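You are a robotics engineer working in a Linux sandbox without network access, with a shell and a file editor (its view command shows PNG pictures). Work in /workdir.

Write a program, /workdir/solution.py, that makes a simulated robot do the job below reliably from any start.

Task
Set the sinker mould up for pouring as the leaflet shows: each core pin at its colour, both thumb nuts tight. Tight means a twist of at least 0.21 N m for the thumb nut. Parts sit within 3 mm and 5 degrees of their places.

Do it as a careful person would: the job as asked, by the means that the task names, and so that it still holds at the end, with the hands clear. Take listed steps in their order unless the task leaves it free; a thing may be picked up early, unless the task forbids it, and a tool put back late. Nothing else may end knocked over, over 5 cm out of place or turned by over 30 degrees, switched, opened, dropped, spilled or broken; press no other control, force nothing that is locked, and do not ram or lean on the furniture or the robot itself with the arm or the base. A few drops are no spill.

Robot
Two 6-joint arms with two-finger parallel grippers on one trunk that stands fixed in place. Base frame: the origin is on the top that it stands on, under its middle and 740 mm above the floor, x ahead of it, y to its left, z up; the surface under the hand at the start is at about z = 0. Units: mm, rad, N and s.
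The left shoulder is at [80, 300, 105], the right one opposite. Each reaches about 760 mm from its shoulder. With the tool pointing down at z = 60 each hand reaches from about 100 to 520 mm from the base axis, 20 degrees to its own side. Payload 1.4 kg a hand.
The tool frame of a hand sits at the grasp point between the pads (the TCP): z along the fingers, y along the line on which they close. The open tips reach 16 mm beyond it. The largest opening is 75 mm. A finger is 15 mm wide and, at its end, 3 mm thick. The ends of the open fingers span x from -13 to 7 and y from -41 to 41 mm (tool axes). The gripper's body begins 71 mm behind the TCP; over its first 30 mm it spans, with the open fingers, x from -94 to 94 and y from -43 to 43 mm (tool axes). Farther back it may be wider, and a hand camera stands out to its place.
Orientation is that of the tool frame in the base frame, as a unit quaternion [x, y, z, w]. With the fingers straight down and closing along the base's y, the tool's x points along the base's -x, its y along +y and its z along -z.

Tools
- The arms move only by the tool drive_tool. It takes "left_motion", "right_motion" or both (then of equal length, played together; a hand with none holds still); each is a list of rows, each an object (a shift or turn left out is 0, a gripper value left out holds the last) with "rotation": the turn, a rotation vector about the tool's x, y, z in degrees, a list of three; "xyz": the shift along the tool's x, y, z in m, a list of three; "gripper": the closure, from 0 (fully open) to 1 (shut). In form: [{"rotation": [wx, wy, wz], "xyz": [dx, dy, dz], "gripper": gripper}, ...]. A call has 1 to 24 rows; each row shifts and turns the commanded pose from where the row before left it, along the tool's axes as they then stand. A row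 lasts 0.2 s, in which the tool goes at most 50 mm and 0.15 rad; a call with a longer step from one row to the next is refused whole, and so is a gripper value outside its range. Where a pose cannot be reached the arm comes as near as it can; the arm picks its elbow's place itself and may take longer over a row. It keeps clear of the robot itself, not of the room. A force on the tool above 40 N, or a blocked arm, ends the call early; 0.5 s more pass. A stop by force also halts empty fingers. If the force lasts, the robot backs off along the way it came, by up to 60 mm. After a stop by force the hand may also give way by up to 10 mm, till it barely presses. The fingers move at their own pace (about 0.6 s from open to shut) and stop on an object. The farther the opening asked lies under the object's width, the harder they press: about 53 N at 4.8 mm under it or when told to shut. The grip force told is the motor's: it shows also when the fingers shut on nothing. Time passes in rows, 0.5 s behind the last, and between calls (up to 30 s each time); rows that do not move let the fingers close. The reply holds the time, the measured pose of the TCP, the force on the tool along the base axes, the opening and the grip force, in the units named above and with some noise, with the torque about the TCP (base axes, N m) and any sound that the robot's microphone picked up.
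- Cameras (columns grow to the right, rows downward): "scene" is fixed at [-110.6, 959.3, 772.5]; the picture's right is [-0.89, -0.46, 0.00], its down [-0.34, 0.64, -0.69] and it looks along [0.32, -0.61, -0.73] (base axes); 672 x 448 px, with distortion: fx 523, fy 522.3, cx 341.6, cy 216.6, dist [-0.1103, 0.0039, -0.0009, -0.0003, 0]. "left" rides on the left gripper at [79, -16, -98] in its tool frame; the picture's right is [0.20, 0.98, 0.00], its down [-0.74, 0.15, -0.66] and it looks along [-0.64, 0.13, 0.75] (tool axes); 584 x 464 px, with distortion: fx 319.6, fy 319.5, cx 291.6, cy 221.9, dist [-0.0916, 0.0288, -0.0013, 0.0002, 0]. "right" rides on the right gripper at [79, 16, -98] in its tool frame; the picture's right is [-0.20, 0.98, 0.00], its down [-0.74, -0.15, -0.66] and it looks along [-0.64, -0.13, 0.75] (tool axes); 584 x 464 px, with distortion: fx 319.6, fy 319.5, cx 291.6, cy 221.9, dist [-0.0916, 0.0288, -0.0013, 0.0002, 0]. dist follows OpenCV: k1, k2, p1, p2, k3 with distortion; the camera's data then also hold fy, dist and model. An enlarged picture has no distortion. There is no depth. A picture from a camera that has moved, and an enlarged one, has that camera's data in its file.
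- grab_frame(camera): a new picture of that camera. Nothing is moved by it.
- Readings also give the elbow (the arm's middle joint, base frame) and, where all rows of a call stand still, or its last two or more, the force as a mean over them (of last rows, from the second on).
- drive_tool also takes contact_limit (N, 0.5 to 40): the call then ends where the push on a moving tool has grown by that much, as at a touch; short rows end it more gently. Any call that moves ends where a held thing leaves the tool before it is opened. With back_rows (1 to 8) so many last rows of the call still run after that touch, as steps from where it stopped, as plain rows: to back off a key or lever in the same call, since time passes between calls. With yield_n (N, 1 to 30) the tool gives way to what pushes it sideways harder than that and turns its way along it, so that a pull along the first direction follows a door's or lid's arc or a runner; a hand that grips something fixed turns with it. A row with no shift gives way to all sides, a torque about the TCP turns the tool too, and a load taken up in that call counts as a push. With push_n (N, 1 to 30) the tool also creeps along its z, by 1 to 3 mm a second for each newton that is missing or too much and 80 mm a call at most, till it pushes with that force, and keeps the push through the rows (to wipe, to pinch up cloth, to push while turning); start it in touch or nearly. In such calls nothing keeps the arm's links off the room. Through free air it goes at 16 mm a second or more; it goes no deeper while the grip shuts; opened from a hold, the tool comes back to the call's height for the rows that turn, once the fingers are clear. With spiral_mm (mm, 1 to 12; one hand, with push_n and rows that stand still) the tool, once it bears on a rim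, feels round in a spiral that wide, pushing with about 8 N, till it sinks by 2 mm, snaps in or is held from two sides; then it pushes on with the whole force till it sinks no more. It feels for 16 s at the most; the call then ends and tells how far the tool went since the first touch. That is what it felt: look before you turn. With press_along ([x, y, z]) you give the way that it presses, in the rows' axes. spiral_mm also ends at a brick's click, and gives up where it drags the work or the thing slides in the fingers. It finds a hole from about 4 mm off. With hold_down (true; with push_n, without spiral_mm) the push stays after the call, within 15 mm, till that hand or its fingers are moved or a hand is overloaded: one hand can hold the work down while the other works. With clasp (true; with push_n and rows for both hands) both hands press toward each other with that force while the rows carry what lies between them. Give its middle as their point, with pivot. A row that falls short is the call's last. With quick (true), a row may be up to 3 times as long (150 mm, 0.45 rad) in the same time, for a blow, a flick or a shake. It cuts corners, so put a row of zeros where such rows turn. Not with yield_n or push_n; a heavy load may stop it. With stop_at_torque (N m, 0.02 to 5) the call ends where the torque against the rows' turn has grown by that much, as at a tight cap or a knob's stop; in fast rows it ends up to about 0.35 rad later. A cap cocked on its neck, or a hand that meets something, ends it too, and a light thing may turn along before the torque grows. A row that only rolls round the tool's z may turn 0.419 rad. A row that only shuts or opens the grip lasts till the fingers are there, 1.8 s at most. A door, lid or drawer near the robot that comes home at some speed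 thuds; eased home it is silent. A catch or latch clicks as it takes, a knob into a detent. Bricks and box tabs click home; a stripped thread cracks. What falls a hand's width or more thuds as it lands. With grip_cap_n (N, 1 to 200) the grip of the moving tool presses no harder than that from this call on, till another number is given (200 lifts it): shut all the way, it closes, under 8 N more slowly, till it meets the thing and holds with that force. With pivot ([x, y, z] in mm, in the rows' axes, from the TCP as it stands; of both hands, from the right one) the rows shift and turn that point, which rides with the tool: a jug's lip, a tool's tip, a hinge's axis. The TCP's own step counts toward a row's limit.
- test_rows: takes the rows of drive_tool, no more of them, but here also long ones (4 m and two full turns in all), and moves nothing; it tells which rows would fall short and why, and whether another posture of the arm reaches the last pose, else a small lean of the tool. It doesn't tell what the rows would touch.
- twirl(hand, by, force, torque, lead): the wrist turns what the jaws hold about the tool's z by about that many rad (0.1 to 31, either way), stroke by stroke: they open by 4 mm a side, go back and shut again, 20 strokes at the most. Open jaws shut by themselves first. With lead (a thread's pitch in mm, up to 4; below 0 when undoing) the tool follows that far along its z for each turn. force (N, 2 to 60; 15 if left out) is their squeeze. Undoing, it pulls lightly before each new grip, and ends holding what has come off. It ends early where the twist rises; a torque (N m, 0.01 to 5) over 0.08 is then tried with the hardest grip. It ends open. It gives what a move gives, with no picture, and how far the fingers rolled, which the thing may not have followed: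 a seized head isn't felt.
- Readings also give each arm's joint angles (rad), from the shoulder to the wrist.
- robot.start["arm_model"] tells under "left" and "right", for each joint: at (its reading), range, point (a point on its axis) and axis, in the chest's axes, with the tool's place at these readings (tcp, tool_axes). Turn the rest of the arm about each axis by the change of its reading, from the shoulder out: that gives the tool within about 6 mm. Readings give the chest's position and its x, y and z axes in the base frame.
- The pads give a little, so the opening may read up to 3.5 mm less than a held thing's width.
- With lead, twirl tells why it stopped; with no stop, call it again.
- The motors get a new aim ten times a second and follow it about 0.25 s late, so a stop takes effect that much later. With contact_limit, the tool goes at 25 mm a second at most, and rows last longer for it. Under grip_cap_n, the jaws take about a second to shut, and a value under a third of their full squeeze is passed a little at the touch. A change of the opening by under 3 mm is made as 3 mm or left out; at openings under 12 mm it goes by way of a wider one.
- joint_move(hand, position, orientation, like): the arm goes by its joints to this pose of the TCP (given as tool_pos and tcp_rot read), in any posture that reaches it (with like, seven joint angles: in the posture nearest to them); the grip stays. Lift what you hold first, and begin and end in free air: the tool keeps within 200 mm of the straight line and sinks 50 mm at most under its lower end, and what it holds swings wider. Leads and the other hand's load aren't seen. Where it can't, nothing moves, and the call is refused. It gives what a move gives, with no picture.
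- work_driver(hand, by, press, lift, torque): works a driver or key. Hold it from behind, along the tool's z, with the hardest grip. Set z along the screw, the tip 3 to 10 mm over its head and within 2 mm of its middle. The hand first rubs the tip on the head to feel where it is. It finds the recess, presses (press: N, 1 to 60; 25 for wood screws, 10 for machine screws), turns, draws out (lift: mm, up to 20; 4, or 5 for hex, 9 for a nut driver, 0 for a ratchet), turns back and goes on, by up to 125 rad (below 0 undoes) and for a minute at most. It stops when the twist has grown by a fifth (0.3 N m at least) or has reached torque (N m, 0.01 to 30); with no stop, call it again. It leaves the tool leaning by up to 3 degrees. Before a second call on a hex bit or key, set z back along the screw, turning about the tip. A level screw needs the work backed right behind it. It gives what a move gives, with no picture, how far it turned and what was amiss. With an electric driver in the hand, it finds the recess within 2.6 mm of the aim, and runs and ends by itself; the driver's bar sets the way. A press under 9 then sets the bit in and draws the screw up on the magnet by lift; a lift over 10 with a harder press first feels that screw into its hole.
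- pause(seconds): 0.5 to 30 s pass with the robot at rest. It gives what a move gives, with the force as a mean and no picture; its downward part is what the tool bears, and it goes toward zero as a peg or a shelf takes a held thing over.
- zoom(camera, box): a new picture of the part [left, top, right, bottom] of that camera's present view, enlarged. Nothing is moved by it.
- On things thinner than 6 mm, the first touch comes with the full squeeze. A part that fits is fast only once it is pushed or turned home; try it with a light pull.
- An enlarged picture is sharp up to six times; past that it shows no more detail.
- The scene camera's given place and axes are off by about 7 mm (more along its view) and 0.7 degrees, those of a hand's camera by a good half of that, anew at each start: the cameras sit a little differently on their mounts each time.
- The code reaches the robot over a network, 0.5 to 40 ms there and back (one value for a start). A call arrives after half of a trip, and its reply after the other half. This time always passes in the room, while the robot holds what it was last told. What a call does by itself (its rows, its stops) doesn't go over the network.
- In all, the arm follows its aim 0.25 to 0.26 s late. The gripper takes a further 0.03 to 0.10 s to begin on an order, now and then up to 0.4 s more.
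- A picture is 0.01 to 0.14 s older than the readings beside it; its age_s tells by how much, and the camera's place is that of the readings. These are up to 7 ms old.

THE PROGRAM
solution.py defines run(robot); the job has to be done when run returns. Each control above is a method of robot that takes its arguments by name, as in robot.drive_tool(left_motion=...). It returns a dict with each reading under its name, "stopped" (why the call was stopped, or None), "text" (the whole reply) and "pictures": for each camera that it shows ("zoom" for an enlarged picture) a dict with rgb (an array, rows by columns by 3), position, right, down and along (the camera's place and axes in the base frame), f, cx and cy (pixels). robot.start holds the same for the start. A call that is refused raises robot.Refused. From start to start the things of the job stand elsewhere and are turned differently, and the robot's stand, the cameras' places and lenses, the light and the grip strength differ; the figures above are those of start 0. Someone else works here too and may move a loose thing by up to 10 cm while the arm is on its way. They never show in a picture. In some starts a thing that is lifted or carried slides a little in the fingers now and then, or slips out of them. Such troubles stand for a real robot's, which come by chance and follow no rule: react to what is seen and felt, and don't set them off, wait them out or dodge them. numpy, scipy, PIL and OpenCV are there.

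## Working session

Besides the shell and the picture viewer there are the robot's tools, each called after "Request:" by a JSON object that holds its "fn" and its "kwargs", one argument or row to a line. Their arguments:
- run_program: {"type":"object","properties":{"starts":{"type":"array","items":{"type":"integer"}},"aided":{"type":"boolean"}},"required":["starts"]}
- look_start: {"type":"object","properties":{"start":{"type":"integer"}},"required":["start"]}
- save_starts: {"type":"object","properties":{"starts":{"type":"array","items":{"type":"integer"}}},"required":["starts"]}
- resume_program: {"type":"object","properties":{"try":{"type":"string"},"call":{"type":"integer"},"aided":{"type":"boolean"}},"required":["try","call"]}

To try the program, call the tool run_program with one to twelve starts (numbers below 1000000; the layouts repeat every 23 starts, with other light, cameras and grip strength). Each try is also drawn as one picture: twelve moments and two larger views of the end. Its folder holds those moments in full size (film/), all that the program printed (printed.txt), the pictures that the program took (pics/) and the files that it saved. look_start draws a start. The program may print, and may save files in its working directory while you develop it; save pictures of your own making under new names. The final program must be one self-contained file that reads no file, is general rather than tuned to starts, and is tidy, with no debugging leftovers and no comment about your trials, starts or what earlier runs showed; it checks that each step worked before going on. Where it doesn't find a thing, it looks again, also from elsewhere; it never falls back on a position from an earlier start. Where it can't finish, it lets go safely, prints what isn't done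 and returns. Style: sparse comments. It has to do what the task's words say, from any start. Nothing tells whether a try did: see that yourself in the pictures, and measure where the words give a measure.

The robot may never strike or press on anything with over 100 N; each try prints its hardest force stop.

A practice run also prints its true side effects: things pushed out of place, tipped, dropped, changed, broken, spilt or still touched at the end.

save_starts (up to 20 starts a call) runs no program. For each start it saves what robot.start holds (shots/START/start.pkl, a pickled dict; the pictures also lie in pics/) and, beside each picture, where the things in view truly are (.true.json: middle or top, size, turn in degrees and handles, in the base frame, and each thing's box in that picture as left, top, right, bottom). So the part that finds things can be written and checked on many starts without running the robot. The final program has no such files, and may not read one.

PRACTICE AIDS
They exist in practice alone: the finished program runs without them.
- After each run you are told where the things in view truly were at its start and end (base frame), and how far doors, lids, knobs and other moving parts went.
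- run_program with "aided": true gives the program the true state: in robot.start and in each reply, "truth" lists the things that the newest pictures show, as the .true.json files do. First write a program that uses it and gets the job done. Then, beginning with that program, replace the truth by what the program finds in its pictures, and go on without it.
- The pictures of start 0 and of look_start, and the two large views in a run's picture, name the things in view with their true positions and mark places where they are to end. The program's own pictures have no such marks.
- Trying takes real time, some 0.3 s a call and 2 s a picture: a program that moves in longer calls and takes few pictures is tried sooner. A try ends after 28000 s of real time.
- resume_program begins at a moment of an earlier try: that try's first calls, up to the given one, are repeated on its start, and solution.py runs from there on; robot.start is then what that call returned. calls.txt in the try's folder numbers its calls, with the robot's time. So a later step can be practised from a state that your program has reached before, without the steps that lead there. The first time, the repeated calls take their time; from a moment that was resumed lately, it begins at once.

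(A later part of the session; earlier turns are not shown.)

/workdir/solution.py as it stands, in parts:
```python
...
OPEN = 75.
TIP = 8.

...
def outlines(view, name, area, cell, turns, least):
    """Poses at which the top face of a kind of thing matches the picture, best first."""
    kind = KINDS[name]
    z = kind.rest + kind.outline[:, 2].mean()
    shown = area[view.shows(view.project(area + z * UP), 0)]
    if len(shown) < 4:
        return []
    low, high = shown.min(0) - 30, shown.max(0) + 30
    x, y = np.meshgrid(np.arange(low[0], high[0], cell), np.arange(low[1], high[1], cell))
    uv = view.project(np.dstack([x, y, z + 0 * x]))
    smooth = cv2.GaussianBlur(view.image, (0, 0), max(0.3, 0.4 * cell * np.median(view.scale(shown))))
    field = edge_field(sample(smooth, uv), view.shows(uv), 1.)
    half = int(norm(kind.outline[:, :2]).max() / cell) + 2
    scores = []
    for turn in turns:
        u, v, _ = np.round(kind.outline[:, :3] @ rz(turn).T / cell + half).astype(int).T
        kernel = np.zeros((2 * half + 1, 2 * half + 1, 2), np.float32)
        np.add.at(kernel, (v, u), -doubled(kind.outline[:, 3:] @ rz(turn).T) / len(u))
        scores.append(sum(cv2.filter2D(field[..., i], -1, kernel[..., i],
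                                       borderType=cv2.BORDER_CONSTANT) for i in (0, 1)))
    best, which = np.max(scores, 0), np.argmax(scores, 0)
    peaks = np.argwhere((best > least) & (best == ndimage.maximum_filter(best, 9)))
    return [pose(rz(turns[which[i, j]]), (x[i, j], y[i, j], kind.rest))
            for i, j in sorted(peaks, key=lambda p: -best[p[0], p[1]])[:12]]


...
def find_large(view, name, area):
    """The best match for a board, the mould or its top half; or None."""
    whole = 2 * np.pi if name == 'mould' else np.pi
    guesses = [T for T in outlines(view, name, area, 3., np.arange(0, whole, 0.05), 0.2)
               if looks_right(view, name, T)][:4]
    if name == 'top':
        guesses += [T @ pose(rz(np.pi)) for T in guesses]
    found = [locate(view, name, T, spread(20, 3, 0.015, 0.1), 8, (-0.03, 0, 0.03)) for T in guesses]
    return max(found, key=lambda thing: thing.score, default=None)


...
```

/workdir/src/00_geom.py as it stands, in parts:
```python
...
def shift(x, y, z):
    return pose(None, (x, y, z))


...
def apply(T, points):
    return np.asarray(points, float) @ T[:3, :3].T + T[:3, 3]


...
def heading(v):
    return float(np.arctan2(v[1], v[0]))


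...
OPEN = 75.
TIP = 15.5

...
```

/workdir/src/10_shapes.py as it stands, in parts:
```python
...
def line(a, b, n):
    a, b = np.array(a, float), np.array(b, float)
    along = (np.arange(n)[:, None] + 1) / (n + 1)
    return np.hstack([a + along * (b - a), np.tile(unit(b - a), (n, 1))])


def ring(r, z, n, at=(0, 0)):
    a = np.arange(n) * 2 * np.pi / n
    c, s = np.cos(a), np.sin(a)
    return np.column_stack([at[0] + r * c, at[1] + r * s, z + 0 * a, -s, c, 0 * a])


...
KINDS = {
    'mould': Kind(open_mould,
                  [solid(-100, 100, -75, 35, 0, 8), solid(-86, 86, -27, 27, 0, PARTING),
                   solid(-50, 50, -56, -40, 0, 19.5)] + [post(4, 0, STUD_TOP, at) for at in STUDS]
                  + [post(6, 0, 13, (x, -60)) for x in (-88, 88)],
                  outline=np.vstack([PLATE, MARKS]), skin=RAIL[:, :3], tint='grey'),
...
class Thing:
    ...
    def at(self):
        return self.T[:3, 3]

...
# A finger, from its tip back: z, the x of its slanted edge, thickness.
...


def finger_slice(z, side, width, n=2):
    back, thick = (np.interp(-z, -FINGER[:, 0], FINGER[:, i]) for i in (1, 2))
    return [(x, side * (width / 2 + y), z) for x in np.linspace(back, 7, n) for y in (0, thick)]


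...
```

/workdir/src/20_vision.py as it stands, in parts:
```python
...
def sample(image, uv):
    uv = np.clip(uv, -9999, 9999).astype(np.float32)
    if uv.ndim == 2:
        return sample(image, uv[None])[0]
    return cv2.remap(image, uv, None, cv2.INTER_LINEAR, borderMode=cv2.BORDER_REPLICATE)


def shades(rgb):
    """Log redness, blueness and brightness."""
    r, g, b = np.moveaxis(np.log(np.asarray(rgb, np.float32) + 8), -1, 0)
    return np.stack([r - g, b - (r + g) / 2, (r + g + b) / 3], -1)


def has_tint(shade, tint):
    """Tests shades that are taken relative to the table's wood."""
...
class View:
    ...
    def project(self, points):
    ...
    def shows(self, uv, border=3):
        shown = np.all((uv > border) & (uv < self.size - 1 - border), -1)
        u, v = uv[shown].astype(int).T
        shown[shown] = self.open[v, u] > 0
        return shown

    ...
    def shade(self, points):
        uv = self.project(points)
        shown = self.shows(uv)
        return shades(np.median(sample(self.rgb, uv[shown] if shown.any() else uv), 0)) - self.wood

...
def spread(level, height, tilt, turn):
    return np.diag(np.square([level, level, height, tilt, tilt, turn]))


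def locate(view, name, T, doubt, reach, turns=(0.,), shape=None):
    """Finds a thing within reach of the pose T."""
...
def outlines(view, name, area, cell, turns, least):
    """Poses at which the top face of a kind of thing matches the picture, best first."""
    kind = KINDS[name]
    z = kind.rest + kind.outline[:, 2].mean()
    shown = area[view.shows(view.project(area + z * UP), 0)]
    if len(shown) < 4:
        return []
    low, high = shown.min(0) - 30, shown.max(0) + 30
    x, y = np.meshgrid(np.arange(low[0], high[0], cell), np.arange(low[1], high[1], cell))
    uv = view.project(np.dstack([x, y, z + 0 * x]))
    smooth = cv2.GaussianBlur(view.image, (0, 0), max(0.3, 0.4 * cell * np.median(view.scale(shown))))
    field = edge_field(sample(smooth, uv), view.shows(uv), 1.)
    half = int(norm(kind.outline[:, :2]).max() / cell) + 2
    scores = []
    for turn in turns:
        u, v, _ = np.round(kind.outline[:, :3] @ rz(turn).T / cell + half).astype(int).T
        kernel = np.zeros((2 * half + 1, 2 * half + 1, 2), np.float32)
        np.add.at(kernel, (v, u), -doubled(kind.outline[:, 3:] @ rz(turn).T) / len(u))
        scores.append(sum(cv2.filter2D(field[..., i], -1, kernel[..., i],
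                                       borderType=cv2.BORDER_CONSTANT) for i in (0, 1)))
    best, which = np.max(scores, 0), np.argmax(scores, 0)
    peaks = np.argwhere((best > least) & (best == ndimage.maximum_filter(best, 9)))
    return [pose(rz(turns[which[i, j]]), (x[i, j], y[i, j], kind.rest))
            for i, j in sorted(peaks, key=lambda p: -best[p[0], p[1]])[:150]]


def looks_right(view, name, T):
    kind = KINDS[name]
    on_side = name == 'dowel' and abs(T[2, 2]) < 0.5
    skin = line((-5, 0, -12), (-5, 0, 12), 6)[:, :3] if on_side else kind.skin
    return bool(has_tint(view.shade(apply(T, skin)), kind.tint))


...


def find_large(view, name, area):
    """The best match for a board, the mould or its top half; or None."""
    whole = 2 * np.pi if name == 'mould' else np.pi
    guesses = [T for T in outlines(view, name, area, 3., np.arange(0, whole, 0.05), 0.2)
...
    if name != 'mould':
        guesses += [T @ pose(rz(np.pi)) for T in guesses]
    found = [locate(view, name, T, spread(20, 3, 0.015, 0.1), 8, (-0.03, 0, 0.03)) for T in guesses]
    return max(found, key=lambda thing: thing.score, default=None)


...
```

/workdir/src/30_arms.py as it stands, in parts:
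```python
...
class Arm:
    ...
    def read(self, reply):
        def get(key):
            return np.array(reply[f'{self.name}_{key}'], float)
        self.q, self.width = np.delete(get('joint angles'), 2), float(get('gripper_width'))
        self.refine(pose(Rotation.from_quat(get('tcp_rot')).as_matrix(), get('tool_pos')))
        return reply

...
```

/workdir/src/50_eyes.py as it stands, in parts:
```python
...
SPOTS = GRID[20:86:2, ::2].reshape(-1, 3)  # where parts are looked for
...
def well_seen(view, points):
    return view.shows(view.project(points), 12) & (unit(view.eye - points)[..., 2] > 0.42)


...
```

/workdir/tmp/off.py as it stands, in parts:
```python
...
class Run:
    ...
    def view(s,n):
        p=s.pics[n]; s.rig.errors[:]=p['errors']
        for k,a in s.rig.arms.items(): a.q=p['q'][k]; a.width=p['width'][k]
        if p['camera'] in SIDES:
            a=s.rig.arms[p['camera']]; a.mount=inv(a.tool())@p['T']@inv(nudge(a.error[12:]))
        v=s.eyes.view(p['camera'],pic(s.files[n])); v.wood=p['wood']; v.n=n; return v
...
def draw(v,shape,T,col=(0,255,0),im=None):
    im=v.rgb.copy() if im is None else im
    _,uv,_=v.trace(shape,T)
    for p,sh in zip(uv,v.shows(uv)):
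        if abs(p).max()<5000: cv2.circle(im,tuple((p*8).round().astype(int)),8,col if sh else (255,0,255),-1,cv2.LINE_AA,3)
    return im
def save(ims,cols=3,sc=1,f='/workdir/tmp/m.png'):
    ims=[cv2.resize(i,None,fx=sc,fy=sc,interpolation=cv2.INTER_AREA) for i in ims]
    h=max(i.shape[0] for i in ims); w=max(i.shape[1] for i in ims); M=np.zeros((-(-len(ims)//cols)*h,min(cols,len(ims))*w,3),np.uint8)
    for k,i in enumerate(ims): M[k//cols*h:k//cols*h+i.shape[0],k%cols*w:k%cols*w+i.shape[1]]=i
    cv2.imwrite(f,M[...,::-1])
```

View /workdir/tmp/m.png

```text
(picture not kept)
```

```bash
cd /workdir; python - <<'E'
s=open('src/00_geom.py').read().replace("TIP = 8.","TIP = 15.5"); open('src/00_geom.py','w').write(s)
s=open('src/10_shapes.py').read()
a=s.index("FINGER = np.array"); b=s.index("def finger_slice")
s=s[:a]+'''FINGER = np.array([(TIP, -4, 3), (-14, -30, 7), (-35, -50, 14), (-47, -70, 19), (-55, -95, 22),
                   (-75, -95, 22)])


'''+s[b:]
open('src/10_shapes.py','w').write(s)
s=open('src/20_vision.py').read()
s=s.replace("key=lambda p: -best[p[0], p[1]])[:12]]","key=lambda p: -best[p[0], p[1]])[:150]]")
a=s.index("def looks_right"); b=s.index("def find_large")
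s=s[:a]+'''def looks_right(view, name, T):
    kind = KINDS[name]
    on_side = name == 'dowel' and abs(T[2, 2]) < 0.5
    skin = line((-5, 0, -12), (-5, 0, 12), 6)[:, :3] if on_side else kind.skin
    return bool(has_tint(view.shade(apply(T, skin)), kind.tint))


def on_table(view, name, T):
    """Whether wood shows round a thing, unlike round the drawings on a leaflet."""
    reach = KINDS[name].solids[0][3:6].max() + 15
    uv = view.project(ring(reach, 0, 40, T[:2, 3])[:, :3])
    wood = has_tint(shades(sample(view.rgb, uv)) - view.wood, 'brown')[view.shows(uv)]
    return wood.sum() > 0.3 * len(wood)


'''+s[b:]
s=s.replace("               if looks_right(view, name, T)][:4]","               if looks_right(view, name, T) and on_table(view, name, T)][:5]")
open('src/20_vision.py','w').write(s)
E
cat > tmp/t.py <<'E'
from off import *
ims=[]
PEG={1:(304,-40),3:(354,-290),9:(304,-140),12:(254,110)}
for s in (1,3,9,12):
    r=Run(f'runs/010_start{s}')
    for n in sorted(r.pics):
        if 'zoom' in r.files[n]: continue
        v=r.view(n)
        if s==1 and n in(10,21,33,37,39):
            t=find_large(v,'mould',SPOTS); print('  m',n,v.camera,t and (t.at.round(),round(t.score,2)),v.wood)
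            if n<34: ims.append(v.rgb)
        elif n>35 and well_seen(v,np.array([[*PEG[s],0.]]))[0]:
            T=shift(*PEG[s],0)
            t=find_large(v,'peg board',SPOTS); l=locate(v,'peg board',T,spread(20,3,.015,.1),15)
            print(s,'peg',n,v.camera,t and (t.at.round(),round(heading(t.T[:,0]),2),round(t.score,2)),'|',l.at.round(),round(l.score,2),v.shade(apply(T,KINDS['peg board'].skin)))
            if len(ims)<6: ims.append(draw(v,peg_board,l.T))
save(ims,3,.8)
E
python tmp/t.py | sed 's/array//g;s/np.float64//g'
```

```text
  m 10 left (([ 562., -398.,    3.]), (0.42)) [ 0.21 -0.44  4.62]
  m 21 left (([503., -60.,   2.]), (0.3)) [ 0.22 -0.46  4.62]
  m 33 left (([ 575., -227.,    4.]), (0.33)) [ 0.22 -0.46  4.62]
  m 37 scene (([568.,  72.,   4.]), (0.41)) [ 0.18 -0.4   4.54]
  m 39 right (([290., 281.,  15.]), (0.65)) [ 0.2  -0.44  4.68]
1 peg 42 scene (([309., -32.,   2.]), 0.01, (0.81)) | [309. -32.   2.] 0.81 [ 0.14 -0.12 -0.56]
1 peg 82 scene (([311., -38.,   3.]), 0.01, (0.77)) | [311. -38.   3.] 0.77 [ 0.06 -0.16 -0.43]
1 peg 117 scene (([311., -38.,   4.]), 0.0, (0.78)) | [311. -38.   4.] 0.78 [ 0.08 -0.11 -0.47]
3 peg 38 left (([293., 144.,  -0.]), 1.57, (0.43)) | [ 361. -286.   -3.] 0.8 [ 0.1  -0.1  -0.44]
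3 peg 49 scene (([ 362., -287.,   -1.]), 0.01, (0.75)) | [ 362. -287.   -1.] 0.75 [ 0.1  -0.14 -0.6 ]
3 peg 79 scene (([ 362., -287.,   -1.]), 0.01, (0.73)) | [ 362. -287.   -1.] 0.73 [ 0.1  -0.14 -0.61]
9 peg 36 left (([305., 318.,  -1.]), 3.11, (0.42)) | [ 308. -145.    1.] 0.71 [ 0.08 -0.17 -0.45]
9 peg 55 left (([ 306., -144.,    3.]), -0.0, (0.76)) | [ 306. -144.    3.] 0.75 [ 0.09 -0.16 -0.47]
12 peg 64 left None | [253. 108.  -2.] 0.6 [ 0.09 -0.06 -0.35]
12 peg 74 scene (([388., -98.,   1.]), 1.58, (0.47)) | [253. 110.   0.] 0.81 [ 0.07 -0.14 -0.37]
```

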